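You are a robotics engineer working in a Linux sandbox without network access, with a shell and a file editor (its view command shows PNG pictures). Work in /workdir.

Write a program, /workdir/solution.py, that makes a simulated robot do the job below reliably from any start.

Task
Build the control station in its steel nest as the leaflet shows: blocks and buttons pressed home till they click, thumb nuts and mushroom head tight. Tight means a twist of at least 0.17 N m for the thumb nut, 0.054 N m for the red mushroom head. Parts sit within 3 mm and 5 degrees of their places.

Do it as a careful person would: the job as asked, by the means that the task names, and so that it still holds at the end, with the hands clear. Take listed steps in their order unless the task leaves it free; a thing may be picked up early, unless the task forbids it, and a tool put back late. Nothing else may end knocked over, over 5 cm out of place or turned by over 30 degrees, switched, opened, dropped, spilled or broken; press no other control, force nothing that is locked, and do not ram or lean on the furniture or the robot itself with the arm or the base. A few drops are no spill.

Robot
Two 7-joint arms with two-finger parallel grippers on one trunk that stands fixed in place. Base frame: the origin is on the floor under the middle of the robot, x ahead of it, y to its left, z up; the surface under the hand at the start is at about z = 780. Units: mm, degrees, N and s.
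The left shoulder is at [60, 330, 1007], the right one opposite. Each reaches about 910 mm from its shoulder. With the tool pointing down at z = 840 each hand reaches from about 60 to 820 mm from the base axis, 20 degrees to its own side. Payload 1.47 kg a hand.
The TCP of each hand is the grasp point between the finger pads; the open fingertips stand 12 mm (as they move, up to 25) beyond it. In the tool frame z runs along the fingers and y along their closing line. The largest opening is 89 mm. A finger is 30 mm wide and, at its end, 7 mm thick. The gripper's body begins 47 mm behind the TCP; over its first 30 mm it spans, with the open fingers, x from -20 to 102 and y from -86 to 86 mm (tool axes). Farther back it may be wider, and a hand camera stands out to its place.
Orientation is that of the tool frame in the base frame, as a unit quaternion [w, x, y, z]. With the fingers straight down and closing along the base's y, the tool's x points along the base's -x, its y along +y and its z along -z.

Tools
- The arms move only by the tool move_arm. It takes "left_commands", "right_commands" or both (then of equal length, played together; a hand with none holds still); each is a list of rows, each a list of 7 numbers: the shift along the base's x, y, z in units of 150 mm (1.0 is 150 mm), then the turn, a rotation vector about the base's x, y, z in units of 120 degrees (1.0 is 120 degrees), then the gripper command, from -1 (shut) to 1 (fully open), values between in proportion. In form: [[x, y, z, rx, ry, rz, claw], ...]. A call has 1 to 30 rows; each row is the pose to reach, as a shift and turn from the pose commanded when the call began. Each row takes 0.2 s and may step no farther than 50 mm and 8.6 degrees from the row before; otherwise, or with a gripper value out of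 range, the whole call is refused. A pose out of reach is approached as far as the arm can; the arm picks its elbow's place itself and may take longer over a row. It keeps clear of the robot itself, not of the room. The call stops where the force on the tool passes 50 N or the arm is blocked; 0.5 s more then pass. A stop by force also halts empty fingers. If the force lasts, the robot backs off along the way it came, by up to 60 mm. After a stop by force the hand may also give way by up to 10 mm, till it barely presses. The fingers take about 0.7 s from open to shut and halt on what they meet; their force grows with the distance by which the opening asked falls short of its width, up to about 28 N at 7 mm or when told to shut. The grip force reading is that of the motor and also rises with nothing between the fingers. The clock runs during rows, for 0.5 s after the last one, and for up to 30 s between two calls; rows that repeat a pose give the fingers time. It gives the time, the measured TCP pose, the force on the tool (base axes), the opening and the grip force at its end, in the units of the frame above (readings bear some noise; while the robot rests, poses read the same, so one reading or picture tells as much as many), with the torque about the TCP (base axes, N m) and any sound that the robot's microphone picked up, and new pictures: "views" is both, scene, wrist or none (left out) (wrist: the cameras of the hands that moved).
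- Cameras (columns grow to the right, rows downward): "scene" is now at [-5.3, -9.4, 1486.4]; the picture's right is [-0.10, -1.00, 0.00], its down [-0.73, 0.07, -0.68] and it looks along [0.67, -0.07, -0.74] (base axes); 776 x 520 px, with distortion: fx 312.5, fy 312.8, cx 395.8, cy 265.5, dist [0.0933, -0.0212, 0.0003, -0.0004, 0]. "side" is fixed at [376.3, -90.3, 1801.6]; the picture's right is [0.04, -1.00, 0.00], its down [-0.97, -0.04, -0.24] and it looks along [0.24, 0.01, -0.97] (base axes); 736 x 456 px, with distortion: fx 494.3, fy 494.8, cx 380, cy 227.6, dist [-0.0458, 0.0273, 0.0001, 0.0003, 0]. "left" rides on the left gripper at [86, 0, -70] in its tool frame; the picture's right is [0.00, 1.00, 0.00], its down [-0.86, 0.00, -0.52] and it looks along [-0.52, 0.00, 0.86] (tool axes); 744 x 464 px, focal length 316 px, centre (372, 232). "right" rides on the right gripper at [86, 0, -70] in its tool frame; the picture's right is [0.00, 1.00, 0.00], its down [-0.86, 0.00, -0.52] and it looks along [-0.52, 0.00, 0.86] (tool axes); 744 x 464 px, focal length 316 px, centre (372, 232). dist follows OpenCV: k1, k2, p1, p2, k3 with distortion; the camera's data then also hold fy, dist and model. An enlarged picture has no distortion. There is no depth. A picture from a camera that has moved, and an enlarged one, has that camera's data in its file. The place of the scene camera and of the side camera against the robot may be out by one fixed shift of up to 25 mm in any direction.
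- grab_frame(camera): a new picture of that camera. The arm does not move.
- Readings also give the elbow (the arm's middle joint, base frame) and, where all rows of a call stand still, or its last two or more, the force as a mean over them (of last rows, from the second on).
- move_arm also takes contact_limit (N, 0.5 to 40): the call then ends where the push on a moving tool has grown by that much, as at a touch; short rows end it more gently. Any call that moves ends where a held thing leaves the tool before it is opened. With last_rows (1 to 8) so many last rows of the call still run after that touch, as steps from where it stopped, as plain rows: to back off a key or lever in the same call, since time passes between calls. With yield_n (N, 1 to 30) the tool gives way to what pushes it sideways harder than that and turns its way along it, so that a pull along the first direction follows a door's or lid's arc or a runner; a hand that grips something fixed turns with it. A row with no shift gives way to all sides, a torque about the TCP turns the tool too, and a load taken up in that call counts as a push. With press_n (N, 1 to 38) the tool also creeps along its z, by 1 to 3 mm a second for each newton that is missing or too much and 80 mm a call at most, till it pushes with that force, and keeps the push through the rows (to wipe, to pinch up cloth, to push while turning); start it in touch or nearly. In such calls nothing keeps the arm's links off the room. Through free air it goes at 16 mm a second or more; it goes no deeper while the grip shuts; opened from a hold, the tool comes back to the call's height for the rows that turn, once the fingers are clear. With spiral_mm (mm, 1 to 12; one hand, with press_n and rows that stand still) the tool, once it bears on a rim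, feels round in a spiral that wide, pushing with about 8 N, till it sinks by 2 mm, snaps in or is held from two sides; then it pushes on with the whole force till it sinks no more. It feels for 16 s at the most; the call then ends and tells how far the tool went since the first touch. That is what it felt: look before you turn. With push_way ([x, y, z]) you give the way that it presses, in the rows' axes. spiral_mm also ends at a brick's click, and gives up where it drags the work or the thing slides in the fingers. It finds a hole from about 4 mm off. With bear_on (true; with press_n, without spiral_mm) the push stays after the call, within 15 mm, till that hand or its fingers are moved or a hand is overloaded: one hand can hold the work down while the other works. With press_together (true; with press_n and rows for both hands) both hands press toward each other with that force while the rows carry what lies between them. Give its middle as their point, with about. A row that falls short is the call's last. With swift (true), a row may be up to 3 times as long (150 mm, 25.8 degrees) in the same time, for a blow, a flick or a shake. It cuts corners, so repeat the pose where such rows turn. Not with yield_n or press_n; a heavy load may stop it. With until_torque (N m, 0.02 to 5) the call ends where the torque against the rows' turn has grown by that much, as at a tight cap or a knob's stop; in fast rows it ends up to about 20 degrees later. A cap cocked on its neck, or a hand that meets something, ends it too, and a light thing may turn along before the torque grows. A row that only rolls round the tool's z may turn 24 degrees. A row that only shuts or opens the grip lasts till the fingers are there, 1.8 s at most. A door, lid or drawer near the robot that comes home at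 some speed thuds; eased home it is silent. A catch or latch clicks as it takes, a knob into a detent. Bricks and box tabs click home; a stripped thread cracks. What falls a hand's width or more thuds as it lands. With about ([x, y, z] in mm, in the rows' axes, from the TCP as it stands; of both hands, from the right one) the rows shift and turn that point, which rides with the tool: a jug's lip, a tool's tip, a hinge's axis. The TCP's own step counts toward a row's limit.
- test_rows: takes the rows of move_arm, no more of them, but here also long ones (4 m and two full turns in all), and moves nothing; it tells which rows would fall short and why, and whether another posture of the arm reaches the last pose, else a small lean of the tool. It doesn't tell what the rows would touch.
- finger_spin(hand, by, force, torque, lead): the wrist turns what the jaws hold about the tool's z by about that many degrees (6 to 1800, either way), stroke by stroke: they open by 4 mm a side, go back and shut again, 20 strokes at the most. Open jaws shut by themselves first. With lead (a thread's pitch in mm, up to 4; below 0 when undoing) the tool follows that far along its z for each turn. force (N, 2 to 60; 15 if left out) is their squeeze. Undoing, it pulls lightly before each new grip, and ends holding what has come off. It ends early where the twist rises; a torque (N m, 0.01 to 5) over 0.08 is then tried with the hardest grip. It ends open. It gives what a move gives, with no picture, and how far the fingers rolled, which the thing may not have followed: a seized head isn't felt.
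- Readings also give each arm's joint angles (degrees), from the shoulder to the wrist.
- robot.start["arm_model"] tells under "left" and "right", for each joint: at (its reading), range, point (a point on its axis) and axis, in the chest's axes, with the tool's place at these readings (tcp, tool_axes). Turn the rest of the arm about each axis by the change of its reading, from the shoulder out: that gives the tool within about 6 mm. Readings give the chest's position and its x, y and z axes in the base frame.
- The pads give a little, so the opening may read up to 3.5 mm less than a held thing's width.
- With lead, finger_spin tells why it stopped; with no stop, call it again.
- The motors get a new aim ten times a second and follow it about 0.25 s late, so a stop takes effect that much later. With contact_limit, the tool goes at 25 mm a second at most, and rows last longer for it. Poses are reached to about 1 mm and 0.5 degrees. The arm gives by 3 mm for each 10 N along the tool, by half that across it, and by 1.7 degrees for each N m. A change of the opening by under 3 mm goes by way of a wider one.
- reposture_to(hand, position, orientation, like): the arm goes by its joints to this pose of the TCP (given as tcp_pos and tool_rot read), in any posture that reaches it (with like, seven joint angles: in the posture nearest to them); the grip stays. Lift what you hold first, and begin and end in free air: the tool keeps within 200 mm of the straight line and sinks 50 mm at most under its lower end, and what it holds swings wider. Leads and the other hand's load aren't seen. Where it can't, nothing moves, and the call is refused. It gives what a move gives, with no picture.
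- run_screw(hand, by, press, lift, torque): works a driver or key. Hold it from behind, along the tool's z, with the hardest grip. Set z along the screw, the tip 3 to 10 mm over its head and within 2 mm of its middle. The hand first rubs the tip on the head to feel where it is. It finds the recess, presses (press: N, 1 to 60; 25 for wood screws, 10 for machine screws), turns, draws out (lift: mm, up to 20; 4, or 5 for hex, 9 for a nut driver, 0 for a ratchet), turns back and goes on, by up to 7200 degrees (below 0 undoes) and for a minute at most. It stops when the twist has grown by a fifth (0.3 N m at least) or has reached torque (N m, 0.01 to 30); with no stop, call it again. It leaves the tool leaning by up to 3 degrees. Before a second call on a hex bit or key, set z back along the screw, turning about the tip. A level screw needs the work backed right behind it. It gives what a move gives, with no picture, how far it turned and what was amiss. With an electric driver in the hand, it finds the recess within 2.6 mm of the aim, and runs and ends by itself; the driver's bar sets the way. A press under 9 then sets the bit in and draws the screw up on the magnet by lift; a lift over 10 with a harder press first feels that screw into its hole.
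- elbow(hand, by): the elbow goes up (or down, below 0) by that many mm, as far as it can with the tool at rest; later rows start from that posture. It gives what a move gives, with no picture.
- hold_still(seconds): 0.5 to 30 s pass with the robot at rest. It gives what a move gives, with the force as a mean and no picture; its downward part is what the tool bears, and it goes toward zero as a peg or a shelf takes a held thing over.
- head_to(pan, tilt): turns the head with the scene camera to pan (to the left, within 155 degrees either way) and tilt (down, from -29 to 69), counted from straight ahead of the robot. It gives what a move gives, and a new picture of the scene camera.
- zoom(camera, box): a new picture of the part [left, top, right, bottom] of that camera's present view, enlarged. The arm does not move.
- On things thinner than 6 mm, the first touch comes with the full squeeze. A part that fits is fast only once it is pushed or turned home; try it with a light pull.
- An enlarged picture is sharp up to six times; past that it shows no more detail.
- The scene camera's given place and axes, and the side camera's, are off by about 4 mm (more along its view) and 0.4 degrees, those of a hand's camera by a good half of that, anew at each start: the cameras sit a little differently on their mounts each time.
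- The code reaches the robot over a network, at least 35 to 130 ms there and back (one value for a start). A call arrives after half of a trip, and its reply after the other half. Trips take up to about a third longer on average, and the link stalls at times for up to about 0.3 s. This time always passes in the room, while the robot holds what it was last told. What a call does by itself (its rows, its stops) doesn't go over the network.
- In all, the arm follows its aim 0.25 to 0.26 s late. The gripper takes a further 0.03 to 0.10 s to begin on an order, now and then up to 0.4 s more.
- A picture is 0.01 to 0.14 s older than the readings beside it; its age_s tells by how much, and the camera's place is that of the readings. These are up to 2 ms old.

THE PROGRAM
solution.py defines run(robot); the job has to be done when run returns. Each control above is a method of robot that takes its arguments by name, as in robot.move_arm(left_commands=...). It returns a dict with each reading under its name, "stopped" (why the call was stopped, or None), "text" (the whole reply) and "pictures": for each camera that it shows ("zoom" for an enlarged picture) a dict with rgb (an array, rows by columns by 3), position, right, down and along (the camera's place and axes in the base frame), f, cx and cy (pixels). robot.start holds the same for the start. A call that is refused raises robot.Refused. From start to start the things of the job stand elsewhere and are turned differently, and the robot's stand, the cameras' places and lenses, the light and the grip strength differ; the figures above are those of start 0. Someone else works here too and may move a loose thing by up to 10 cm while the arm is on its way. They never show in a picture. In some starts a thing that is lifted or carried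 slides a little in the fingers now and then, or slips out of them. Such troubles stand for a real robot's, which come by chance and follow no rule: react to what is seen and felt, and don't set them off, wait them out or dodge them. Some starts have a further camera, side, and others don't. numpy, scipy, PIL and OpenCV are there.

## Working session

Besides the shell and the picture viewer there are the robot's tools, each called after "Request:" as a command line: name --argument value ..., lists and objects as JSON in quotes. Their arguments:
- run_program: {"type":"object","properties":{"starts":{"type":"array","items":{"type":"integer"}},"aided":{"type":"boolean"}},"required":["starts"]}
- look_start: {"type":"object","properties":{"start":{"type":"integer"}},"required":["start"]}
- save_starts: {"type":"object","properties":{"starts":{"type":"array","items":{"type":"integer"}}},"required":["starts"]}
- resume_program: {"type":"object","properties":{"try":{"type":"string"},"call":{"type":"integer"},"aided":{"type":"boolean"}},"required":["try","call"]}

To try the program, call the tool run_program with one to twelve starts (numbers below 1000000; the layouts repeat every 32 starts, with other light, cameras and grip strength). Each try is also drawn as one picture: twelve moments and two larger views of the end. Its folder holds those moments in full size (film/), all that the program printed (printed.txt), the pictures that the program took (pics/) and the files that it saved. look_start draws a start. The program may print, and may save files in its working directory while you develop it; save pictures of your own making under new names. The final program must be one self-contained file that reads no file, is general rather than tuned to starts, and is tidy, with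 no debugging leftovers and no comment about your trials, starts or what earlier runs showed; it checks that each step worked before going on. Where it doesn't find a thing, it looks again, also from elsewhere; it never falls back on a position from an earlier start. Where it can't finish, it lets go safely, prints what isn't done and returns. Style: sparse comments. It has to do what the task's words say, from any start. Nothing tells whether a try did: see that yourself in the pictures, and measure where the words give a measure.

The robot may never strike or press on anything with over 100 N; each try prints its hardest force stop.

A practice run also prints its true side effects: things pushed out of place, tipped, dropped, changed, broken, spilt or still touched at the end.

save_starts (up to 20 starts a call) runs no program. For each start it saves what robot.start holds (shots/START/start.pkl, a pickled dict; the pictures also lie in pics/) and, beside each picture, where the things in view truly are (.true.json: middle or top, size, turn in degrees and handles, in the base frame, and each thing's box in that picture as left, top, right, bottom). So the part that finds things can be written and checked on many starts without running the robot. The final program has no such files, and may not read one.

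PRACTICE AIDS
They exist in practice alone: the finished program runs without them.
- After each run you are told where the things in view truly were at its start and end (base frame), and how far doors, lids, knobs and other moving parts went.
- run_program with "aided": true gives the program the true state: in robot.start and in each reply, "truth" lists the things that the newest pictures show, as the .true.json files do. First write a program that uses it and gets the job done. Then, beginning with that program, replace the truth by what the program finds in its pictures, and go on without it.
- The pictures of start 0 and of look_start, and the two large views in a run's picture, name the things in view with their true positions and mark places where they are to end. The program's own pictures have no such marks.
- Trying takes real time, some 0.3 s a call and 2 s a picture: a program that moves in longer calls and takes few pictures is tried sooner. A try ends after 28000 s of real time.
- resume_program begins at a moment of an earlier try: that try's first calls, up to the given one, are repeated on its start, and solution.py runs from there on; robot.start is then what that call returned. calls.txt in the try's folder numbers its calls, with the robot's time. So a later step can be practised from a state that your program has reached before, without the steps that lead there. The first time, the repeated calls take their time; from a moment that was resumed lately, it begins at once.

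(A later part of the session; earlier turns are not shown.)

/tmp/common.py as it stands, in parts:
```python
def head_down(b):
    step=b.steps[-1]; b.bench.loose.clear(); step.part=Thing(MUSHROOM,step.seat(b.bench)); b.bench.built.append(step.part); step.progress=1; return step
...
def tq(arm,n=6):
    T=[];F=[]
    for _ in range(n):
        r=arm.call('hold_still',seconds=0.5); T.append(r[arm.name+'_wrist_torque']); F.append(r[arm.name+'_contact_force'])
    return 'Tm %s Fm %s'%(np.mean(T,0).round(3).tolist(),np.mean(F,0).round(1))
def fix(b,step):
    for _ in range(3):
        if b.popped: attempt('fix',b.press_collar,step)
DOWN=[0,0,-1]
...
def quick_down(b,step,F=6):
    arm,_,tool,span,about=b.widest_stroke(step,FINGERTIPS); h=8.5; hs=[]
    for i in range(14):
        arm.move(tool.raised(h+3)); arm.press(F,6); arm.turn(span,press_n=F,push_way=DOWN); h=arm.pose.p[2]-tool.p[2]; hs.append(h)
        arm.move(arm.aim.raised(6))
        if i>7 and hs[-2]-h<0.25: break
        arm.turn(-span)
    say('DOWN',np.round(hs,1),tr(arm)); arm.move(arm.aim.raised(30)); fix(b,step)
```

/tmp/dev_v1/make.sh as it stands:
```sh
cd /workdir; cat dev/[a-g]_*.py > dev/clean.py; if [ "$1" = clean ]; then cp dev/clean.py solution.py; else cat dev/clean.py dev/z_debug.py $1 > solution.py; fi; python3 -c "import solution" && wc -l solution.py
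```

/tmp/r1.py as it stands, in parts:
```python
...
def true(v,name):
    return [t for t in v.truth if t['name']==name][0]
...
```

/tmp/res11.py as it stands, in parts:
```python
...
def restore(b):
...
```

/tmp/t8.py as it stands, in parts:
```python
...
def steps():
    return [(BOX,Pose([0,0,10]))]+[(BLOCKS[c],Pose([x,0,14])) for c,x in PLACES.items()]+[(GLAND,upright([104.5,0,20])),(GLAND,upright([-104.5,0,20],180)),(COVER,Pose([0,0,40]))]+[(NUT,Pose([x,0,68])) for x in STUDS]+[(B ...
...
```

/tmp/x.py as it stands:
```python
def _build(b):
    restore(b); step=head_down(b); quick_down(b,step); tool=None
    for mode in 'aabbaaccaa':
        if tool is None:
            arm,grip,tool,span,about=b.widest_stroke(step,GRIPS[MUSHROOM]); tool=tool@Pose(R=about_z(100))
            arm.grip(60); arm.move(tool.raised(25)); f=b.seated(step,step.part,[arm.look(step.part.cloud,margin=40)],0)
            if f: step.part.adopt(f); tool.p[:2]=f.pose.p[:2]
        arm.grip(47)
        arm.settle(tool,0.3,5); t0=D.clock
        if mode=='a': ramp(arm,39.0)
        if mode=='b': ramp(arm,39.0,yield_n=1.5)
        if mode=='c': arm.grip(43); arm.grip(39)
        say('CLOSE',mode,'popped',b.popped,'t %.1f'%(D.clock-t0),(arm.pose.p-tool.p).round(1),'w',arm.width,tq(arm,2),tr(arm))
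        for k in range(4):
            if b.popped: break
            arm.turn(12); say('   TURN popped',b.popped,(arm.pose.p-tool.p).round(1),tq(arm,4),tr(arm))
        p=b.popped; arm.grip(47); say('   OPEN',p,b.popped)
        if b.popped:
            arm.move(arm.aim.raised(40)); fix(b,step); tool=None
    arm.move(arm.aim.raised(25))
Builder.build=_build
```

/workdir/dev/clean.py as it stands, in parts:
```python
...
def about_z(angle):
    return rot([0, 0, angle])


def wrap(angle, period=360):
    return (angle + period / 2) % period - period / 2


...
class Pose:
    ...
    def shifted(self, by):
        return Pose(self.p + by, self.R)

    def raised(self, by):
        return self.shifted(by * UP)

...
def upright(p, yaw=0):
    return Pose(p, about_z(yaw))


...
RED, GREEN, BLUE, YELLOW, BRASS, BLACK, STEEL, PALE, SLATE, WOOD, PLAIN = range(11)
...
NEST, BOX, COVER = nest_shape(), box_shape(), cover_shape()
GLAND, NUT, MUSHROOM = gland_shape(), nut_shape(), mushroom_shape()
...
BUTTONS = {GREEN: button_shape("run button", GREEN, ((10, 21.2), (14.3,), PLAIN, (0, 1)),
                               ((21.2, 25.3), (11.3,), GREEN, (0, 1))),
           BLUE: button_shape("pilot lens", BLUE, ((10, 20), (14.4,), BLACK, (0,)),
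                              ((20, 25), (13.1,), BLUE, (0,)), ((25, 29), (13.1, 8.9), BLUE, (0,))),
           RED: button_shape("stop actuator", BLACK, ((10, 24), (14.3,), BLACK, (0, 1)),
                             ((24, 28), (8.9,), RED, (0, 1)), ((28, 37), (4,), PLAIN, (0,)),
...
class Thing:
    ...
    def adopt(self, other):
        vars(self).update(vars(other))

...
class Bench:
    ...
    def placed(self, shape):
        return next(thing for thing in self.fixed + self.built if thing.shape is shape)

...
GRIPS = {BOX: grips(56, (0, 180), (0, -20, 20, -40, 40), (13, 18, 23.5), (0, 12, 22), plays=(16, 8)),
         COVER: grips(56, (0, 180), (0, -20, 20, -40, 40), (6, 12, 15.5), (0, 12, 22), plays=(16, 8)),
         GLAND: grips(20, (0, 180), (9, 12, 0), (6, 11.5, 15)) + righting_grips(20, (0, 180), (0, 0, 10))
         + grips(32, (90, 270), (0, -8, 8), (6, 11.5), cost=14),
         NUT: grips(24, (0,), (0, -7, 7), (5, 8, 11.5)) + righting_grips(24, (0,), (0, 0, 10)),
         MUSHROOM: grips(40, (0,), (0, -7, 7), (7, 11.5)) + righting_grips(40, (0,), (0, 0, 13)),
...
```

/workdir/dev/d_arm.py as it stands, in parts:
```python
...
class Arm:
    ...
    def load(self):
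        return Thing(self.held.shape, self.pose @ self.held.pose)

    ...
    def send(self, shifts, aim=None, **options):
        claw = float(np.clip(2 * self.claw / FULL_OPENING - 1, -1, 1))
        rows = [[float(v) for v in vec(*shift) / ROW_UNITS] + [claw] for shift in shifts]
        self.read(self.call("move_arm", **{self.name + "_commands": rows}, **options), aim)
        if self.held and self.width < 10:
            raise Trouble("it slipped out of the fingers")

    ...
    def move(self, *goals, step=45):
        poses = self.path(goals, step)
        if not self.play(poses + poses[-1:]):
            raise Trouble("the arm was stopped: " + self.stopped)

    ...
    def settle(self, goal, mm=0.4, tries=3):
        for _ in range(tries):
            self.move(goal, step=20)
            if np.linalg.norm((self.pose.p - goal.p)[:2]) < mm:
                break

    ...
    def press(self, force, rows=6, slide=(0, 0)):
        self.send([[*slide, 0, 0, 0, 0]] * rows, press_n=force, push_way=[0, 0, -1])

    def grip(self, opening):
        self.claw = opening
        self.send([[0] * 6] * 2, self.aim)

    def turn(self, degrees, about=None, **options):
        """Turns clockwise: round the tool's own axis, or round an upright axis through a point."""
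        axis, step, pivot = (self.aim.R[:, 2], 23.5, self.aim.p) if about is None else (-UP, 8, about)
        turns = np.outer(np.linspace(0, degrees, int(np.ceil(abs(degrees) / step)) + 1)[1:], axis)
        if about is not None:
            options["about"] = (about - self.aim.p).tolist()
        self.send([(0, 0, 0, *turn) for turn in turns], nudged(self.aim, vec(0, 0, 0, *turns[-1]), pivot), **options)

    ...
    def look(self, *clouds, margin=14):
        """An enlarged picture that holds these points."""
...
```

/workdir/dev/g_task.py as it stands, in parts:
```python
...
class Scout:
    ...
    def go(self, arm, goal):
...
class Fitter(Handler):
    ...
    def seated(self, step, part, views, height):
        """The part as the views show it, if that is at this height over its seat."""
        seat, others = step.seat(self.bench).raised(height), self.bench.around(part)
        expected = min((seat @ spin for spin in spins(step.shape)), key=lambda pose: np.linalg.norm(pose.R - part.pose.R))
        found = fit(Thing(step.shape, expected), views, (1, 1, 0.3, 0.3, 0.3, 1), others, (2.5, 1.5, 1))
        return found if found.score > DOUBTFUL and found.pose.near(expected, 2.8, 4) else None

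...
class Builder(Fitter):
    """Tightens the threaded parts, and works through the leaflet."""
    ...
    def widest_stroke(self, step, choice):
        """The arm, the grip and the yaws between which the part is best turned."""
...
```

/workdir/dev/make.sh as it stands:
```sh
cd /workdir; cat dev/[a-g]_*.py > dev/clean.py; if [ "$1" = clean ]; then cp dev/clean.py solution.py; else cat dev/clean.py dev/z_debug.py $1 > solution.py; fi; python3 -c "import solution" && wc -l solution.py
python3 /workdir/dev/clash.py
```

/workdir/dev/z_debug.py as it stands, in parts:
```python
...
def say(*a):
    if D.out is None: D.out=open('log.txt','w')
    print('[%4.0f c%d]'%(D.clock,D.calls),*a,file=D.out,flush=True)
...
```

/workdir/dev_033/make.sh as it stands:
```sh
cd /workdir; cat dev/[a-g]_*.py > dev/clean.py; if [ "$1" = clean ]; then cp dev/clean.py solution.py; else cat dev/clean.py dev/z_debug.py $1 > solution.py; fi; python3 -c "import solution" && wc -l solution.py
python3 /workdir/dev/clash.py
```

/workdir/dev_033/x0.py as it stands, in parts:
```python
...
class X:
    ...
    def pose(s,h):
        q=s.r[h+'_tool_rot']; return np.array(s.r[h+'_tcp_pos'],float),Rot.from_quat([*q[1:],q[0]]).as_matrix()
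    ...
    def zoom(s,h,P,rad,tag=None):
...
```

```bash
cd /workdir; grep -v "settle\|went\|STROKE\|roll\|press\|off seat\|POSTURE" runs/045_start11/log.txt | cut -c1-190 | head -150
```

```text
[ 886 c4]    > move_arm ['heard: pop']
[ 887 c5]   MOVE OFF right [ 0.65 -1.55 -4.75] [452.45 164.25 919.55] [ 52  34  -1  79   1  67 144]
[ 897 c10]   MOVE OFF right [-0.65  0.15 -4.2 ] [450.95 165.75 918.4 ] [ 55  34  -4  78   2  68 144]
[ 908 c15]   MOVE OFF right [-1.65 -0.7  -4.45] [452.25 164.3  917.45] [ 56  34  -6  79   4  67 143]
[ 919 c20]   MOVE OFF right [-0.95 -0.45 -5.6 ] [452.45 165.05 916.5 ] [ 57  35  -8  78   5  67 142]
[ 930 c25]   MOVE OFF right [-1.05 -1.6  -5.35] [453.15 165.   915.45] [ 58  35  -9  79   6  67 142]
[ 940 c30]   MOVE OFF right [-0.75 -0.6  -5.55] [452.45 165.   914.45] [ 58  35  -9  78   5  68 142]
[ 951 c35]   MOVE OFF right [ 0.5  -1.1  -4.95] [452.7  166.4  913.45] [ 59  36 -10  77   5  68 142]
[ 961 c40]   MOVE OFF right [-1.6  -0.15 -4.95] [451.7  166.05 912.65] [ 59  35 -10  79   6  67 142]
[ 972 c45]   MOVE OFF right [-1.3  0.3 -4.1] [453.2 164.8 912.3] [ 59  35 -10  78   6  67 142]
[ 983 c50]   MOVE OFF right [-2.45 -0.2  -4.6 ] [453.45 165.1  912.4 ] [ 59  35 -10  79   6  67 142]
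[ 983 c51] DOWN [ 6.3  5.2  4.2  3.3  2.3  1.2  0.3 -0.3 -0.6 -0.1] head [452 167] z860 y42 t0| ator [452 167] z832 y-40 t0|
[ 984 c52]   MOVE OFF right [ 2.2 -0.2  1.9] [451.  164.9 937.8] [ 59  34 -10  75   6  71 142]
[ 984 c52] RECLICK
[ 996 c57]    > test_rows ['every row is in reach']
[ 997 c58]   MOVE OFF right [ 3.41 -1.24  0.3 ] [414.29 170.14 970.7 ] [ 71  26   4 104 -81  75  37]
[1000 c59]   feel False [-2.   1.6 -0.9] F [-0.6  0.3  1.1]
[1006 c63]   feel False [-2.   1.2 -0. ] F [-1.9 -0.1  1.1]
[1008 c65]    > move_arm ['heard: snap']
[1013 c68]   MOVE OFF right [ 2.28 -1.28 -0.8 ] [ 414.12  170.08 1090.  ] [ 70  17   6  98 -78  78  23]
[1016 c69] RECLICKED
[1037 c74] Traceback (most recent call last):
  File "solution.py", line 2002, in run
    try: _run(Spy(robot))
         ~~~~^^^^^^^^^^^^
  File "solution.py", line 1876, in run
    attempt("looking over the bench", builder.build)
    ~~~~~~~^^^^^^^^^^^^^^^^^^^^^^^^^^^^^^^^^^^^^^^^^
  File "solution.py", line 1867, in attempt
    action(*arguments)
    ~~~~~~^^^^^^^^^^^^
  File "solution.py", line 2048, in _build
    arm.grip(60); arm.move(tool.raised(25)); f=b.seated(step,step.part,[arm.look(step.part.cloud,margin=40)],0)
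                                               ~~~~~~~~^^^^^^^^^^^^^^^^^^^^^^^^^^^^^^^^^^^^^^^^^^^^^^^^^^^^^^^^
  File "solution.py", line 1912, in <lambda>
    setattr(cls,name,lambda *a,**k:g(f,*a,**k)); return g
                                   ~^^^^^^^^^^
  File "solution.py", line 1961, in _
  File "solution.py", line 1646, in seated
    found = fit(Thing(step.shape, expected), views, (1, 1, 0.3, 0.3, 0.3, 1), others, (2.5, 1.5, 1))
  File "solution.py", line 628, in fit
    rows = [edge_equations(view, thing.pose, outline, reach, thing.middle)
            ~~~~~~~~~~~~~~^^^^^^^^^^^^^^^^^^^^^^^^^^^^^^^^^^^^^^^^^^^^^^^^
  File "solution.py", line 608, in edge_equations
    planes, strength = view.match(points, outline[1] @ pose.R.T, reach)
                       ~~~~~~~~~~^^^^^^^^^^^^^^^^^^^^^^^^^^^^^^^^^^^^^^
  File "solution.py", line 544, in match
    return planes, peak[best] * ramp(here[best], 0.012, 0.07)
                                ~~~~^^^^^^^^^^^^^^^^^^^^^^^^^
  File "solution.py", line 2033, in ramp
    rows=[[0,0,0,0,0,0,float(2*w/89-1)] for w in np.linspace(arm.claw,to,n+1)[1:]]
                                                             ^^^^^^^^
AttributeError: 'numpy.ndarray' object has no attribute 'claw'

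[1037 c74] END real 247 cpu 12 rss 106
```

```bash
cd /workdir; sed -i 's/ramp(arm/slow(arm/g' /tmp/common.py /tmp/x.py; sed -i 's/arm.move(arm.aim.raised(6))/arm.move(arm.aim.raised(10),step=20)/; s/for i in range(14):/for i in range(9):/' /tmp/common.py; sh dev/make.sh "/tmp/res11.py /tmp/common.py /tmp/x.py"
```

```text
2063 solution.py
twice: ['run']
undefined: set()
```

Request:
resume_program --try "033_start11" --call 550 --aided true

```text
start 11: the program ran to its end; ended at 1620 s after 488 calls; force stops 0; side effects: none; picture: runs/046_start11/film.png
truly, at the start (base frame, mm): steel nest middle [434.0, 127.0, 789.0], turned 66.0 degrees; station box middle [490.0, 415.0, 817.0], turned -90.0 degrees; cable gland middle [653.0, 407.0, 794.0], turned 2.0 degrees; cable gland middle [743.0, 40.0, 790.0], turned 38.0 degrees; station cover middle [580.0, 415.0, 795.0], turned -90.0 degrees; green contact block middle [509.0, -109.0, 801.0], turned 161.0 degrees; blue lamp block middle [640.0, -90.0, 801.0], turned -68.0 degrees; red contact block middle [659.0, 96.0, 797.0], turned -144.0 degrees; thumb nut middle [601.0, 221.0, 788.0], turned 60.0 degrees; thumb nut middle [648.0, 152.0, 788.0], turned 124.0 degrees; green run button middle [558.0, -240.0, 797.0], turned 0.0 degrees; blue pilot lens middle [662.0, 36.0, 794.0], turned 76.0 degrees; stop actuator middle [585.0, 59.0, 799.0], turned 76.0 degrees; red mushroom head middle [465.0, -185.0, 795.0], turned 117.0 degrees; button tray middle [558.0, -155.0, 787.0], turned -90.0 degrees; orange wooden block middle [478.0, -375.0, 802.0], turned -8.0 degrees
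truly, at the end (base frame, mm): steel nest middle [434.0, 127.0, 789.0], turned 66.0 degrees; station box middle [435.0, 127.0, 823.0], turned 66.0 degrees; cable gland middle [477.0, 222.0, 810.0], turned 66.0 degrees; cable gland middle [393.0, 31.0, 810.0], turned -114.0 degrees; station cover middle [435.0, 127.0, 831.0], turned 66.0 degrees; thumb nut middle [467.0, 200.0, 850.0], turned 28.0 degrees; thumb nut middle [402.0, 53.0, 850.0], turned 82.0 degrees; green run button middle [418.0, 89.0, 845.0], turned 37.0 degrees; blue pilot lens middle [435.0, 127.0, 847.0], turned 21.0 degrees; stop actuator middle [452.0, 166.0, 851.0], turned 142.0 degrees; red mushroom head middle [452.0, 166.0, 871.0], turned -146.0 degrees; yellow wooden block middle [475.0, -444.0, 802.0], turned 3.0 degrees; orange wooden block middle [478.0, -375.0, 802.0], turned -8.0 degrees; white wooden block middle [542.0, -373.0, 802.0], turned 4.0 degrees; green wooden block middle [555.0, -424.0, 802.0], turned -5.0 degrees; block tray middle [556.0, -410.0, 793.0], turned -1.0 degrees
Not done: mushroom head
```

```bash
cd /workdir; grep -v "settle\|went\|STROKE\|roll\|press\|off seat\|POSTURE\|MOVE OFF\|test_rows\|feel False" runs/046_start11/log.txt | cut -c1-190 | head -150
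```

```text
[ 886 c4]    > move_arm ['heard: pop']
[ 972 c46] DOWN [ 6.3  5.3  4.1  3.4  2.2  1.3  0.6 -0.2 -0.1] head [453 167] z860 y-116 t0| ator [453 167] z832 y162 t0|
[ 973 c47] RECLICK
[ 993 c56]    > move_arm ["stopped in row 7 (right hand): the force on the tool changed by as much as was asked; the commanded pose now lies on the row's line, as far along as t"]
[ 993 c56]   feel True [-2.2  0.8  0.9] F [-1.3  1.   0.8]
[ 996 c59]    > move_arm ['heard: snap']
[1004 c63] RECLICKED
[1026 c68]   verify #1 mushroom head sc 0.86 [452.8 165.4 859.9] err xy [-0.3 -0.5] foot -0.1 yaw 0.0 tilt 0.2/0
[1043 c78] CLOSE a popped False t 7.4 [ 0.1 -0.2 -0.3] w 39.6 Tm [0.005, -0.01, 0.01] Fm [ 0.2 -0.4  0.4] head [453 166] z860 y-116 t0| ator [453 166] z832 y162 t0|
[1048 c84]    TURN popped False [-0.2 -0.2 -0.1] Tm [0.01, 0.002, 0.02] Fm [-0.5  0.2 -0.1] head [453 166] z860 y-116 t0| ator [453 166] z832 y162 t0|
[1054 c90]    TURN popped False [-0.3  0.1  0.4] Tm [0.0, 0.045, 0.008] Fm [-1.6 -0.1  0.8] head [453 166] z860 y-118 t0| ator [453 166] z832 y162 t0|
[1059 c96]    TURN popped False [-0.2  0.3  0.4] Tm [-0.002, 0.018, 0.022] Fm [-1.6 -0.  -0.2] head [453 166] z860 y-120 t0| ator [453 166] z832 y161 t0|
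[1064 c102]    TURN popped False [-0.4  0.4  0.5] Tm [0.002, 0.002, -0.012] Fm [-0.3  0.2  0.1] head [453 166] z860 y-122 t0| ator [453 166] z832 y161 t0|
[1066 c103]    OPEN False False
[1082 c113] CLOSE a popped False t 7.0 [ 0.1 -0.  -0.1] w 39.6 Tm [0.03, 0.01, -0.015] Fm [-1.4  0.2 -0.2] head [453 166] z860 y-121 t0| ator [453 166] z832 y161 t0|
[1087 c119]    TURN popped False [ 0.   0.2 -0.5] Tm [-0.002, 0.055, 0.017] Fm [-2.  -0.2  0.6] head [453 166] z860 y-122 t0| ator [453 166] z832 y161 t0|
[1093 c125]    TURN popped False [ 0.5  0.2 -0.7] Tm [-0.01, -0.005, -0.012] Fm [-0.8  0.  -1.2] head [453 166] z860 y-122 t0| ator [453 166] z832 y161 t0|
[1098 c131]    TURN popped False [-0.5  0.3  0.6] Tm [-0.003, 0.032, 0.02] Fm [-0.5  0.6  0.2] head [453 166] z860 y-122 t0| ator [453 166] z832 y161 t0|
[1099 c132]    > move_arm ['heard: pop']
[1103 c137]    TURN popped True [ 0.7 -0.   0.4] Tm [0.008, 0.002, 0.018] Fm [-0.   0.   0.2] head [454 166] z860 y-125 t1| ator [453 166] z832 y158 t1|
[1104 c138]    OPEN True True
[1106 c139] RECLICK
[1128 c150]    > move_arm ["stopped in row 7 (right hand): the force on the tool changed by as much as was asked; the commanded pose now lies on the row's line, as far along as t"]
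[1128 c150]   feel True [-2.5  1.1  1.5] F [-1.3  0.8  1. ]
[1132 c153]    > move_arm ['heard: snap']
[1140 c157] RECLICKED
[1162 c162]   verify #2 mushroom head sc 0.87 [452.8 165.5 859.9] err xy [-0.2 -0.5] foot -0.2 yaw 0.0 tilt 0.2/0
[1175 c169] CLOSE b popped False t 6.8 [ 0.2 -0.2  0.3] w 39.7 Tm [0.015, -0.02, -0.04] Fm [ 0.  -0.2  0.4] head [453 166] z860 y-127 t0| ator [453 166] z832 y156 t0|
[1180 c175]    TURN popped False [-0.5 -0.5  0.2] Tm [0.015, -0.01, 0.018] Fm [ 0.3  0.3 -0.3] head [452 166] z860 y-129 t0| ator [452 166] z832 y155 t0|
[1186 c181]    TURN popped False [-0.5  0.2  0.1] Tm [-0.002, 0.012, 0.002] Fm [-0.3  0.   0.3] head [452 166] z860 y-131 t0| ator [452 166] z832 y155 t0|
[1191 c187]    TURN popped False [-0.7  0.4 -0.2] Tm [-0.008, -0.002, 0.02] Fm [ 0.8 -0.4 -0.3] head [452 166] z860 y-134 t0| ator [452 166] z832 y153 t0|
[1196 c193]    TURN popped False [-0.8  0.4  0. ] Tm [-0.01, 0.012, 0.02] Fm [ 0.6 -0.2  0.1] head [452 166] z860 y-135 t0| ator [452 166] z832 y153 t0|
[1198 c194]    OPEN False False
[1214 c204] CLOSE b popped False t 6.8 [-0.1 -0.5 -0.4] w 39.9 Tm [-0.015, 0.015, 0.0] Fm [-1.5 -0.1  0. ] head [452 166] z860 y-135 t0| ator [452 166] z832 y153 t0|
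[1215 c205]    > move_arm ['heard: pop']
[1220 c210]    TURN popped True [ 0.5 -0.7 -0.1] Tm [0.0, -0.01, 0.008] Fm [ 0.1 -0.8 -0. ] head [453 167] z860 y-140 t1| ator [453 167] z832 y148 t1|
[1221 c211]    OPEN True True
[1222 c212] RECLICK
[1246 c224]    > move_arm ["stopped in row 7 (right hand): the force on the tool changed by as much as was asked; the commanded pose now lies on the row's line, as far along as t"]
[1246 c224]   feel True [-3.6 -0.2  0.3] F [-1.3  0.1  2.3]
[1250 c227]    > move_arm ['heard: snap']
[1258 c231] RECLICKED
[1280 c236]   verify #3 mushroom head sc 0.87 [452.6 165.4 859.9] err xy [-0.4 -0.5] foot -0.2 yaw 0.0 tilt 0.2/0
[1296 c246] CLOSE a popped False t 6.8 [-0.8 -0.1  0.7] w 39.8 Tm [0.01, -0.025, 0.035] Fm [ 1.1 -0.   1. ] head [452 166] z860 y-139 t0| ator [452 166] z832 y148 t0|
[1302 c252]    TURN popped False [-1.1 -0.1  0.5] Tm [0.003, -0.005, 0.012] Fm [ 0.   0.1 -0.1] head [452 166] z860 y-141 t0| ator [452 166] z832 y147 t0|
[1307 c258]    TURN popped False [-1.1 -0.1  0.6] Tm [-0.028, 0.005, -0.01] Fm [ 0.2 -0.4  0. ] head [452 166] z860 y-142 t0| ator [452 166] z832 y146 t0|
[1312 c264]    TURN popped False [-0.9  0.4  0.8] Tm [0.015, 0.055, 0.017] Fm [-0.9 -0.  -0. ] head [452 166] z860 y-143 t0| ator [452 166] z832 y145 t0|
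[1318 c270]    TURN popped False [-0.7  0.2  0.9] Tm [0.008, -0.015, 0.015] Fm [0.  0.5 0.4] head [452 166] z860 y-144 t0| ator [452 166] z832 y143 t0|
[1319 c271]    OPEN False False
[1331 c277] CLOSE a popped False t 6.8 [-0.4 -0.  -0.2] w 39.9 Tm [0.025, 0.025, -0.005] Fm [-0.9  0.6  0.2] head [452 166] z860 y-144 t0| ator [452 166] z832 y144 t0|
[1337 c283]    TURN popped False [-0.6 -0.7 -1.2] Tm [0.038, 0.032, -0.003] Fm [-0.9  0.6 -0.3] head [452 166] z860 y-144 t0| ator [452 166] z832 y143 t0|
[1342 c289]    TURN popped False [-0.2 -1.5 -1.1] Tm [-0.005, 0.02, 0.017] Fm [-2.  -0.4 -0.2] head [453 166] z860 y-144 t0| ator [453 166] z832 y144 t0|
[1344 c290]    > move_arm ['heard: pop']
[1348 c295]    TURN popped True [-0.1 -0.3 -1.2] Tm [0.01, 0.005, -0.008] Fm [ 0.6  0.2 -0.4] head [453 166] z860 y-146 t0| ator [453 166] z832 y142 t0|
[1350 c296]    OPEN True True
[1351 c297] RECLICK
[1378 c312]    > move_arm ['heard: snap']
[1386 c316] RECLICKED
[1408 c321]   verify #4 mushroom head sc 0.86 [451.5 165.9 859.8] err xy [-0.5 -1. ] foot -0.2 yaw 0.0 tilt 0.2/0
[1420 c332] CLOSE c popped False t 2.4 [-0.1 -0.7  0. ] w 39.9 Tm [0.005, -0.075, -0.015] Fm [2.8 0.8 0.8] head [451 167] z860 y-143 t0| ator [451 167] z832 y144 t0|
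[1425 c338]    TURN popped False [-0.6 -0.3 -0.7] Tm [0.035, 0.012, -0.017] Fm [-0.6  2.  -0.5] head [451 166] z860 y-144 t0| ator [451 166] z832 y144 t0|
[1431 c344]    TURN popped False [-1.1 -0.2 -1. ] Tm [0.003, 0.012, 0.0] Fm [ 1.  -0.5  0. ] head [450 166] z860 y-144 t1| ator [451 166] z832 y144 t1|
[1437 c350]    TURN popped False [-1.8  1.1 -0.4] Tm [-0.008, -0.032, 0.015] Fm [2.3 0.3 0.9] head [450 166] z860 y-144 t1| ator [450 166] z832 y143 t1|
[1438 c351]    > move_arm ['heard: pop']
[1442 c356]    TURN popped True [-2.3  0.1 -1.8] Tm [0.0, -0.015, 0.008] Fm [ 0.5 -0.7  1.1] head [449 166] z860 y-147 t2| ator [450 166] z832 y141 t2|
[1444 c357]    OPEN True True
[1445 c358] RECLICK
[1470 c370]    > move_arm ['heard: snap']
[1477 c374] RECLICKED
[1499 c379]   verify #5 mushroom head sc 0.86 [452.3 165.  859.9] err xy [ 0.3 -0.9] foot -0.1 yaw 0.0 tilt 0.2/0
[1510 c390] CLOSE c popped False t 2.0 [-0.3 -0.2  1.1] w 39.3 Tm [0.015, 0.0, 0.02] Fm [-0.6  0.4  0.4] head [452 166] z860 y-143 t0| ator [452 166] z832 y145 t0|
[1516 c396]    TURN popped False [-0.5 -0.   1.1] Tm [-0.017, 0.0, -0.023] Fm [-0.5 -0.2 -0.1] head [452 166] z860 y-144 t0| ator [452 166] z832 y144 t0|
[1521 c402]    TURN popped False [-0.7 -0.6  1.1] Tm [0.022, 0.045, 0.002] Fm [-1.   0.7  0.1] head [452 166] z860 y-144 t0| ator [452 166] z832 y143 t0|
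[1526 c408]    TURN popped False [-0.8  0.2  0.4] Tm [-0.008, 0.01, 0.0] Fm [ 0.2  0.3 -0.2] head [452 166] z860 y-145 t0| ator [452 166] z832 y143 t0|
[1532 c414]    TURN popped False [-1.3  0.2  0.5] Tm [0.0, 0.035, 0.002] Fm [-0.4 -0.1 -0.6] head [452 166] z860 y-145 t0| ator [452 166] z832 y142 t0|
[1533 c415]    OPEN False False
[1549 c425] CLOSE a popped False t 6.8 [-0.2  0.5  0.7] w 39.4 Tm [-0.015, -0.01, 0.0] Fm [ 0.6  0.4 -0.1] head [452 166] z860 y-145 t0| ator [452 166] z832 y142 t0|
[1554 c431]    TURN popped False [-0.4 -0.   0.6] Tm [-0.0, -0.01, -0.012] Fm [ 0.3 -0.   0.2] head [452 166] z860 y-145 t0| ator [452 166] z832 y142 t0|
[1560 c437]    TURN popped False [-0.3  0.2  0.8] Tm [0.008, 0.012, -0.01] Fm [-0.9  0.4 -0.6] head [452 166] z860 y-145 t0| ator [452 166] z832 y142 t0|
[1565 c443]    TURN popped False [-0.1  1.   1.7] Tm [0.005, 0.002, -0.018] Fm [ 0.2  0.1 -0.3] head [452 166] z860 y-145 t0| ator [452 166] z832 y142 t0|
[1571 c449]    TURN popped False [0.  1.2 1.1] Tm [-0.022, -0.005, -0.005] Fm [ 0.2 -0.   0. ] head [452 166] z860 y-146 t0| ator [452 166] z832 y142 t0|
[1572 c450]    OPEN False False
[1589 c460] CLOSE a popped False t 7.5 [ 0.1 -1.   0.1] w 39.6 Tm [-0.01, 0.0, 0.0] Fm [-0.6  0.4 -0.2] head [452 166] z860 y-146 t0| ator [452 166] z832 y142 t0|
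[1594 c466]    TURN popped False [-0.3  0.4  0.1] Tm [0.008, 0.008, -0.003] Fm [ 0.   0.8 -0. ] head [452 166] z860 y-146 t0| ator [452 166] z832 y142 t0|
[1600 c472]    TURN popped False [ 0.1  0.1 -0.1] Tm [0.008, 0.038, 0.01] Fm [-1.6 -0.   0.4] head [453 166] z860 y-146 t0| ator [453 166] z832 y142 t0|
[1605 c478]    TURN popped False [ 0.  -0.6 -0.1] Tm [-0.015, 0.035, 0.032] Fm [-1.6  0.3 -0.4] head [453 166] z860 y-146 t0| ator [453 166] z832 y142 t0|
[1610 c484]    TURN popped False [-0.3  0.2  0.2] Tm [0.042, 0.018, -0.015] Fm [-1.2  1.7  0.6] head [453 166] z860 y-146 t0| ator [453 166] z832 y142 t0|
[1612 c485]    OPEN False False
[1620 c488] END real 1133 cpu 53 rss 115
```

```bash
cd /workdir; for r in runs/03[4-9]* runs/040*; do echo "== $r"; grep -h "ator\|heard" $r/log.txt | sed -E 's/.*(heard: [a-z]+).*/\1/; s/.*head (\[[^]]*\]) z([0-9]+) y([-0-9]+) t([0-9]+).*ator (\[[^]]*\]) z([0-9]+) y([-0-9]+) t([0-9]+).*/h\2,\3 a\6,\7,t\8/; s/.*ator (\[[^]]*\]) z([0-9]+) y([-0-9]+) t([0-9]+).*head (\[[^]]*\]) z([0-9]+) y([-0-9]+) t([0-9]+).*/h\6,\7 a\2,\3,t\4/' | cut -c1-40 | tr '\n' '|' | cut -c1-1100; echo; done
```

```text
== runs/034_start11
heard: pop|h867,102 a832,95,t1|

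== runs/035_start11
h866,106 a832,96,t0|heard: pop|h866,106 a832,97,t0|

== runs/036_start11
h866,109 a832,96,t0|heard: pop|h866,109 a832,96,t0|h866,109 a832,96,t0|h866,109 a831,97,t1|h866,109 a832,97,t0|

== runs/037_start11
h867,-55 a832,97,t0|heard: pop|h868,-55 a833,97,t0|h873,-55 a838,97,t1|h866,-54 a832,97,t1|h867,-54 a832,97,t0|h866,-54 a831,97,t0|h867,-54 a832,97,t0|h880,-55 a845,97,t0|h866,-54 a831,97,t1|h867,-54 a832,97,t0|h866,-54 a831,98,t1|h867,-54 a832,98,t0|h867,-54 a832,97,t0|

== runs/038_start11
heard: pop|h867,108 a832,85,t0|heard: snap|h868,108 a832,84,t0|h868,108 a832,85,t0|

== runs/039_start11
h868,168 a832,97,t0|heard: pop|h868,129 a833,75,t2|

== runs/040_start11
h867,43 a832,97,t0|h866,134 a832,97,t0|h866,-115 a832,97,t0|h865,-26 a832,97,t0|h864,86 a832,97,t0|h863,-161 a832,97,t0|heard: pop|h863,169 a832,73,t0|h863,119 a832,30,t0|
```

```bash
cd /workdir; ls runs/046_start11 runs/046_start11/pics | head -30; python3 - <<'E'
import json
d=json.load(open('shots/0/pics/000_scene.true.json')) if False else None
import glob
f=sorted(glob.glob('shots/*/pics/*scene*.true.json')+glob.glob('shots/*/*scene*.true.json'))[0]
d=json.load(open(f)); 
L=d if isinstance(d,list) else d.get('things',d)
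for t in L:
    if any(k in t['name'] for k in ('actuator','mushroom','leaflet','cover')): print(t)
E
```

```text
runs/046_start11:
calls.txt
film
film.png
log.txt
pics
printed.txt
solution.py
views.pkl

runs/046_start11/pics:
1003_zoom.json
1003_zoom.png
1009_zoom.json
1009_zoom.png
1015_zoom.json
1015_zoom.png
1021_zoom.json
1021_zoom.png
1027_zoom.json
1027_zoom.png
1038_zoom.json
1038_zoom.png
1044_zoom.json
1044_zoom.png
1050_zoom.json
1050_zoom.png
1056_zoom.json
1056_zoom.png
1063_zoom.json
{'name': 'station cover', 'centre': [668.0, 264.0, 795.0], 'size': [190.0, 56.0, 22.0], 'yaw': -86.0, 'tilt': 0, 'foot_top_z': [784.0, 806.0], 'box': [251, 252, 310, 274]}
{'name': 'stop actuator', 'centre': [749.0, -210.0, 803.0], 'size': [29.0, 29.0, 38.0], 'yaw': -109.0, 'tilt': 0, 'foot_top_z': [784.0, 822.0], 'box': [434, 226, 443, 237]}
{'name': 'red mushroom head', 'centre': [731.0, -358.0, 795.0], 'size': [40.0, 40.0, 22.0], 'yaw': 179.0, 'tilt': 0, 'foot_top_z': [784.0, 806.0], 'box': [480, 229, 491, 238]}
```

```bash
cd /workdir; cat > /tmp/x.py <<'E'
def trn(arm,name):
    r=arm.robot.zoom(camera=arm.name,box=[100,0,644,339]); t={t['name']:t for t in r['truth']}.get(name)
    return t and '%s z%.0f y%.0f t%s'%(np.round(t['centre'][:2]).astype(int),t['foot_top_z'][0],t['yaw'],t.get('tilt'))
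def _build(b):
    restore(b); step=head_down(b); arm=b.arms[1]
    part=b.bench.placed(BUTTONS[GREEN]); grip=GRIPS[part.shape][0]; N='green run button'
    yaw=b.bench.placed(COVER).pose.yaw
    tool=min((upright(part.pose.p,yaw+k)@grip.pose for k in (0,180)),key=arm.strain)
    arm.claw=41; b.go(arm,tool.raised(50)); f=b.seated(b.steps[9],part,[arm.look(part.cloud,margin=40)],0)
    if f: tool.p[:2]=f.pose.p[:2]
    arm.settle(tool,0.4,4); say('AT',trn(arm,N)); arm.grip(0); say('GRIP',b.popped,tq(arm,3),trn(arm,N))
    for d in [2]*6+[5,5,-10,20]:
        arm.turn(d); say('TURN',d,b.popped,'T',arm.torque,tq(arm,3),trn(arm,N))
        if b.popped: break
    arm.grip(41); say('OPEN',b.popped,trn(arm,N))
    if b.popped:
        arm.grip(0); arm.press(14,8); arm.press(1); say('PRESSED',b.popped,trn(arm,N))
    else: arm.grip(0)
    for i in range(8):
        arm.move(arm.aim.raised(1.2),step=20); say('PULL',b.popped,(arm.pose.p-tool.p).round(1),tq(arm,1),trn(arm,N))
        if b.popped: break
    arm.press(14,8); arm.press(1); say('PRESSED',b.popped,trn(arm,N))
    for i in range(8):
        arm.move(arm.aim.shifted(1.2*arm.pose.R[:,1]),step=20); say('SIDE',b.popped,(arm.pose.p-tool.p).round(1),tq(arm,1),trn(arm,N))
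        if b.popped: break
    arm.grip(41); arm.move(arm.aim.raised(60))
Builder.build=_build
E
sh dev/make.sh "/tmp/res11.py /tmp/common.py /tmp/x.py"
```

```text
2069 solution.py
twice: ['run']
undefined: set()
```

Request:
resume_program --try "033_start11" --call 550 --aided true

```text
start 11: the program ran to its end; ended at 966 s after 103 calls; force stops 0; side effects: none; picture: runs/047_start11/film.png
truly, at the start (base frame, mm): steel nest middle [434.0, 127.0, 789.0], turned 66.0 degrees; station box middle [490.0, 415.0, 817.0], turned -90.0 degrees; cable gland middle [653.0, 407.0, 794.0], turned 2.0 degrees; cable gland middle [743.0, 40.0, 790.0], turned 38.0 degrees; station cover middle [580.0, 415.0, 795.0], turned -90.0 degrees; green contact block middle [509.0, -109.0, 801.0], turned 161.0 degrees; blue lamp block middle [640.0, -90.0, 801.0], turned -68.0 degrees; red contact block middle [659.0, 96.0, 797.0], turned -144.0 degrees; thumb nut middle [601.0, 221.0, 788.0], turned 60.0 degrees; thumb nut middle [648.0, 152.0, 788.0], turned 124.0 degrees; green run button middle [558.0, -240.0, 797.0], turned 0.0 degrees; blue pilot lens middle [662.0, 36.0, 794.0], turned 76.0 degrees; stop actuator middle [585.0, 59.0, 799.0], turned 76.0 degrees; red mushroom head middle [465.0, -185.0, 795.0], turned 117.0 degrees; button tray middle [558.0, -155.0, 787.0], turned -90.0 degrees; orange wooden block middle [478.0, -375.0, 802.0], turned -8.0 degrees
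truly, at the end (base frame, mm): steel nest middle [434.0, 127.0, 789.0], turned 66.0 degrees; station box middle [434.0, 126.0, 823.0], turned 66.0 degrees; cable gland middle [476.0, 222.0, 810.0], turned 66.0 degrees; cable gland middle [392.0, 31.0, 810.0], turned -114.0 degrees; station cover middle [435.0, 127.0, 831.0], turned 66.0 degrees; thumb nut middle [466.0, 199.0, 850.0], turned 28.0 degrees; thumb nut middle [402.0, 53.0, 850.0], turned 82.0 degrees; green run button middle [418.0, 88.0, 845.0], turned 17.0 degrees; blue pilot lens middle [435.0, 127.0, 847.0], turned 21.0 degrees; stop actuator middle [452.0, 165.0, 851.0], turned 97.0 degrees; red mushroom head middle [452.0, 165.0, 879.0], turned 169.0 degrees; yellow wooden block middle [475.0, -444.0, 802.0], turned 3.0 degrees; orange wooden block middle [478.0, -375.0, 802.0], turned -8.0 degrees; white wooden block middle [542.0, -373.0, 802.0], turned 4.0 degrees; green wooden block middle [555.0, -424.0, 802.0], turned -5.0 degrees; block tray middle [556.0, -410.0, 793.0], turned -1.0 degrees
Not done: mushroom head
```

```bash
cd /workdir; grep -v "settle\|went\|STROKE\|roll\|off seat\|POSTURE\|MOVE OFF\|test_rows\|feel False" runs/047_start11/log.txt | cut -c1-190 | head -150
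```

```text
[ 875 c2]   verify #1 run button sc 0.87 [417.9  87.5 831.9] err xy [-0.1 -0.5] foot -0.1 yaw 0.0 tilt 0.2/0
[ 878 c6] AT [418  88] z832 y37 t0
[ 883 c11] GRIP False Tm [0.027, 0.033, 0.027] Fm [-2.   0.9  0.2] [418  88] z832 y37 t0
[ 887 c16] TURN 2 False T [-0.04  0.01  0.04] Tm [-0.037, -0.04, 0.033] Fm [-1.5  0.5  2.9] [418  89] z832 y35 t0
[ 891 c21] TURN 2 False T [-0.1  -0.1   0.06] Tm [-0.1, -0.087, 0.03] Fm [-1.   0.1  2.9] [418  88] z832 y33 t0
[ 896 c26] TURN 2 False T [ 0.03 -0.23  0.07] Tm [0.017, -0.17, 0.06] Fm [1.8 1.4 2. ] [418  88] z832 y31 t0
[ 900 c31] TURN 2 False T [ 0.04 -0.21  0.05] Tm [0.033, -0.17, 0.053] Fm [2.2 3.5 1.6] [418  88] z832 y29 t0
[ 904 c36] TURN 2 False T [-0.01 -0.18  0.02] Tm [0.023, -0.163, 0.027] Fm [2.2 3.  2.4] [418  88] z832 y27 t0
[ 908 c41] TURN 2 False T [-0.02 -0.24  0.06] Tm [0.02, -0.187, 0.067] Fm [2.5 2.9 2.2] [418  89] z832 y25 t0
[ 912 c46] TURN 5 False T [-0.03 -0.13  0.04] Tm [-0.01, -0.117, 0.047] Fm [1.6 2.7 1.8] [418  89] z832 y21 t0
[ 917 c51] TURN 5 False T [-0.04 -0.06  0.05] Tm [-0.033, -0.05, 0.033] Fm [-0.1 -0.7  5.3] [418  89] z832 y17 t0
[ 921 c56] TURN -10 False T [ 0.17  0.05 -0.11] Tm [-0.007, 0.04, -0.047] Fm [-0.   1.1  4.6] [418  89] z832 y24 t0
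[ 925 c61] TURN 20 False T [0.02 0.02 0.11] Tm [0.027, 0.03, 0.047] Fm [0.1 1.9 2.8] [417  89] z832 y17 t0
[ 927 c63] OPEN False [417  89] z832 y17 t0
[ 930 c67] PULL False [-1.8  0.3  0.4] Tm [0.01, -0.03, 0.01] Fm [-0.1  3.1  0.4] [417  89] z832 y17 t0
[ 933 c70] PULL False [-1.2 -0.2  0.3] Tm [0.04, 0.05, 0.04] Fm [-1.9  1.3 -2. ] [418  88] z832 y16 t0
[ 934 c71]    > move_arm ['heard: pop']
[ 936 c73] PULL True [-1.3 -0.4  2.5] Tm [0.01, 0.04, 0.01] Fm [ 0.5  0.2 -1.4] [418  88] z834 y16 t0
[ 938 c74]    > move_arm ['heard: snap']
[ 938 c74]   press 14 [416.6  87.1 873. ] -> [417.   88.3 870.6] F [-2.6 -4.2 14.7] w 29.0
[ 940 c75]   press 1 [417.   88.3 870.6] -> [416.4  87.4 870.9] F [-0.2 -0.5  1.1] w 29.0
[ 940 c76] PRESSED False [418  89] z832 y16 t0
[ 942 c79] SIDE False [-1.1 -0.3  0.5] Tm [0.02, 0.04, 0.01] Fm [-2.1  1.4  0.2] [418  88] z832 y16 t0
[ 944 c82] SIDE False [-0.6 -0.3  0.3] Tm [0.12, 0.14, -0.04] Fm [-3.   2.   1.2] [418  88] z832 y16 t0
[ 946 c85] SIDE False [-0.4 -0.4  0.3] Tm [0.17, 0.17, -0.01] Fm [-4.3  1.1  1.3] [418  88] z832 y16 t1
[ 949 c88] SIDE False [-0.4 -0.4  0.4] Tm [0.16, 0.1, -0.04] Fm [-2.   5.2 -0.7] [419  88] z832 y16 t1
[ 951 c91] SIDE False [-0.1 -0.6  0.5] Tm [0.25, 0.19, -0.05] Fm [-3.6  6.6 -0.5] [419  88] z832 y16 t1
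[ 953 c94] SIDE False [-0.1 -1.   0.8] Tm [0.28, 0.22, -0.05] Fm [-3.6  8.4 -0.4] [419  88] z832 y17 t1
[ 955 c97] SIDE False [ 0.1 -1.1  0.9] Tm [0.35, 0.26, -0.04] Fm [-5.9  7.   1.1] [419  88] z832 y17 t1
[ 958 c100] SIDE False [ 0.3 -1.2  0.9] Tm [0.34, 0.29, -0.04] Fm [-6.8  7.4  2.8] [419  88] z832 y17 t1
[ 966 c103] END real 182 cpu 2 rss 107
```

```bash
cd /workdir; cat >> /tmp/common.py <<'E'
def rel(arm):
    r=arm.robot.zoom(camera=arm.name,box=[100,0,644,339]); T={t['name']:t for t in r['truth']}
    h,a=T['red mushroom head'],T['stop actuator']
    return 'REL %.0f ator y%.0f z%.0f t%s %s'%(wrap(h['yaw']-a['yaw']),a['yaw'],a['foot_top_z'][0],a.get('tilt'),np.round(h['centre'][:2]).astype(int))
def aligned(b,step):
    arm,grip,tool,span,about=b.widest_stroke(step,GRIPS[MUSHROOM]); tool=tool@Pose(R=about_z(100))
    arm.grip(60); arm.move(tool.raised(25)); f=b.seated(step,step.part,[arm.look(step.part.cloud,margin=40)],0)
    if f: step.part.adopt(f); tool.p[:2]=f.pose.p[:2]
    return arm,tool
def twist(arm,deg,drop,n,**k):
    z=arm.aim.R[:,2]; arm.send([(0,0,-drop*t,*(z*deg*t)) for t in np.arange(1,n+1)/n],**k)
def hard(b,step,arm,tool,steps,F=25):
    arm.grip(47); arm.settle(tool.raised(2),0.5,3); arm.grip(0); arm.press(F,8); say('HARD',b.popped,tq(arm,2),rel(arm))
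    for d in steps:
        arm.turn(d,press_n=F,push_way=DOWN); say('   STEP',d,b.popped,'T %.2f'%arm.torque[2],tq(arm,3),rel(arm))
    arm.grip(47); say('   OPEN',b.popped,rel(arm)); arm.move(arm.aim.raised(45),step=20)
E
cat > /tmp/x.py <<'E'
def _build(b):
    restore(b); step=head_down(b); quick_down(b,step); tool=None
    for claw in (38.5,38,38,37.5,37):
        if tool is None: arm,tool=aligned(b,step)
        arm.grip(45); arm.settle(tool.raised(2),0.35,4); slow(arm,claw,12)
        say('CLOSE',claw,'popped',b.popped,(arm.pose.p-tool.p).round(1),'w',arm.width,arm.force,rel(arm))
        if not b.popped:
            twist(arm,45,2.5,3); say('   TWIST popped',b.popped,(arm.pose.p-tool.p).round(1),'T',arm.torque,arm.force,rel(arm))
        p=b.popped; arm.grip(45); say('   OPEN',p,b.popped)
        if b.popped:
            arm.move(arm.aim.raised(40)); fix(b,step); tool=None
    if tool is None: arm,tool=aligned(b,step)
    hard(b,step,arm,tool,[3,3,3,3,5,5,10,20,-10,-20,10,10,10,20])
Builder.build=_build
E
sh dev/make.sh "/tmp/res11.py /tmp/common.py /tmp/x.py"
```

```text
2072 solution.py
twice: ['run']
undefined: set()
```

Request:
resume_program --try "033_start11" --call 550 --aided true

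```text
start 11: the program ran to its end; ended at 1286 s after 250 calls; force stops 0; side effects: none; picture: runs/048_start11/film.png
truly, at the start (base frame, mm): steel nest middle [434.0, 127.0, 789.0], turned 66.0 degrees; station box middle [490.0, 415.0, 817.0], turned -90.0 degrees; cable gland middle [653.0, 407.0, 794.0], turned 2.0 degrees; cable gland middle [743.0, 40.0, 790.0], turned 38.0 degrees; station cover middle [580.0, 415.0, 795.0], turned -90.0 degrees; green contact block middle [509.0, -109.0, 801.0], turned 161.0 degrees; blue lamp block middle [640.0, -90.0, 801.0], turned -68.0 degrees; red contact block middle [659.0, 96.0, 797.0], turned -144.0 degrees; thumb nut middle [601.0, 221.0, 788.0], turned 60.0 degrees; thumb nut middle [648.0, 152.0, 788.0], turned 124.0 degrees; green run button middle [558.0, -240.0, 797.0], turned 0.0 degrees; blue pilot lens middle [662.0, 36.0, 794.0], turned 76.0 degrees; stop actuator middle [585.0, 59.0, 799.0], turned 76.0 degrees; red mushroom head middle [465.0, -185.0, 795.0], turned 117.0 degrees; button tray middle [558.0, -155.0, 787.0], turned -90.0 degrees; orange wooden block middle [478.0, -375.0, 802.0], turned -8.0 degrees
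truly, at the end (base frame, mm): steel nest middle [434.0, 127.0, 789.0], turned 66.0 degrees; station box middle [434.0, 127.0, 823.0], turned 66.0 degrees; cable gland middle [477.0, 223.0, 810.0], turned 66.0 degrees; cable gland middle [392.0, 32.0, 810.0], turned -114.0 degrees; station cover middle [435.0, 128.0, 831.0], turned 66.0 degrees; thumb nut middle [467.0, 200.0, 850.0], turned 44.0 degrees; thumb nut middle [402.0, 54.0, 850.0], turned 82.0 degrees; green run button middle [418.0, 90.0, 845.0], turned 37.0 degrees; blue pilot lens middle [435.0, 128.0, 847.0], turned 21.0 degrees; stop actuator middle [453.0, 166.0, 852.0], turned 49.0 degrees; red mushroom head middle [453.0, 166.0, 873.0], turned 121.0 degrees; yellow wooden block middle [475.0, -444.0, 802.0], turned 3.0 degrees; orange wooden block middle [478.0, -375.0, 802.0], turned -8.0 degrees; white wooden block middle [542.0, -373.0, 802.0], turned 4.0 degrees; green wooden block middle [555.0, -424.0, 802.0], turned -5.0 degrees; block tray middle [556.0, -410.0, 793.0], turned -1.0 degrees
Not done: mushroom head
```

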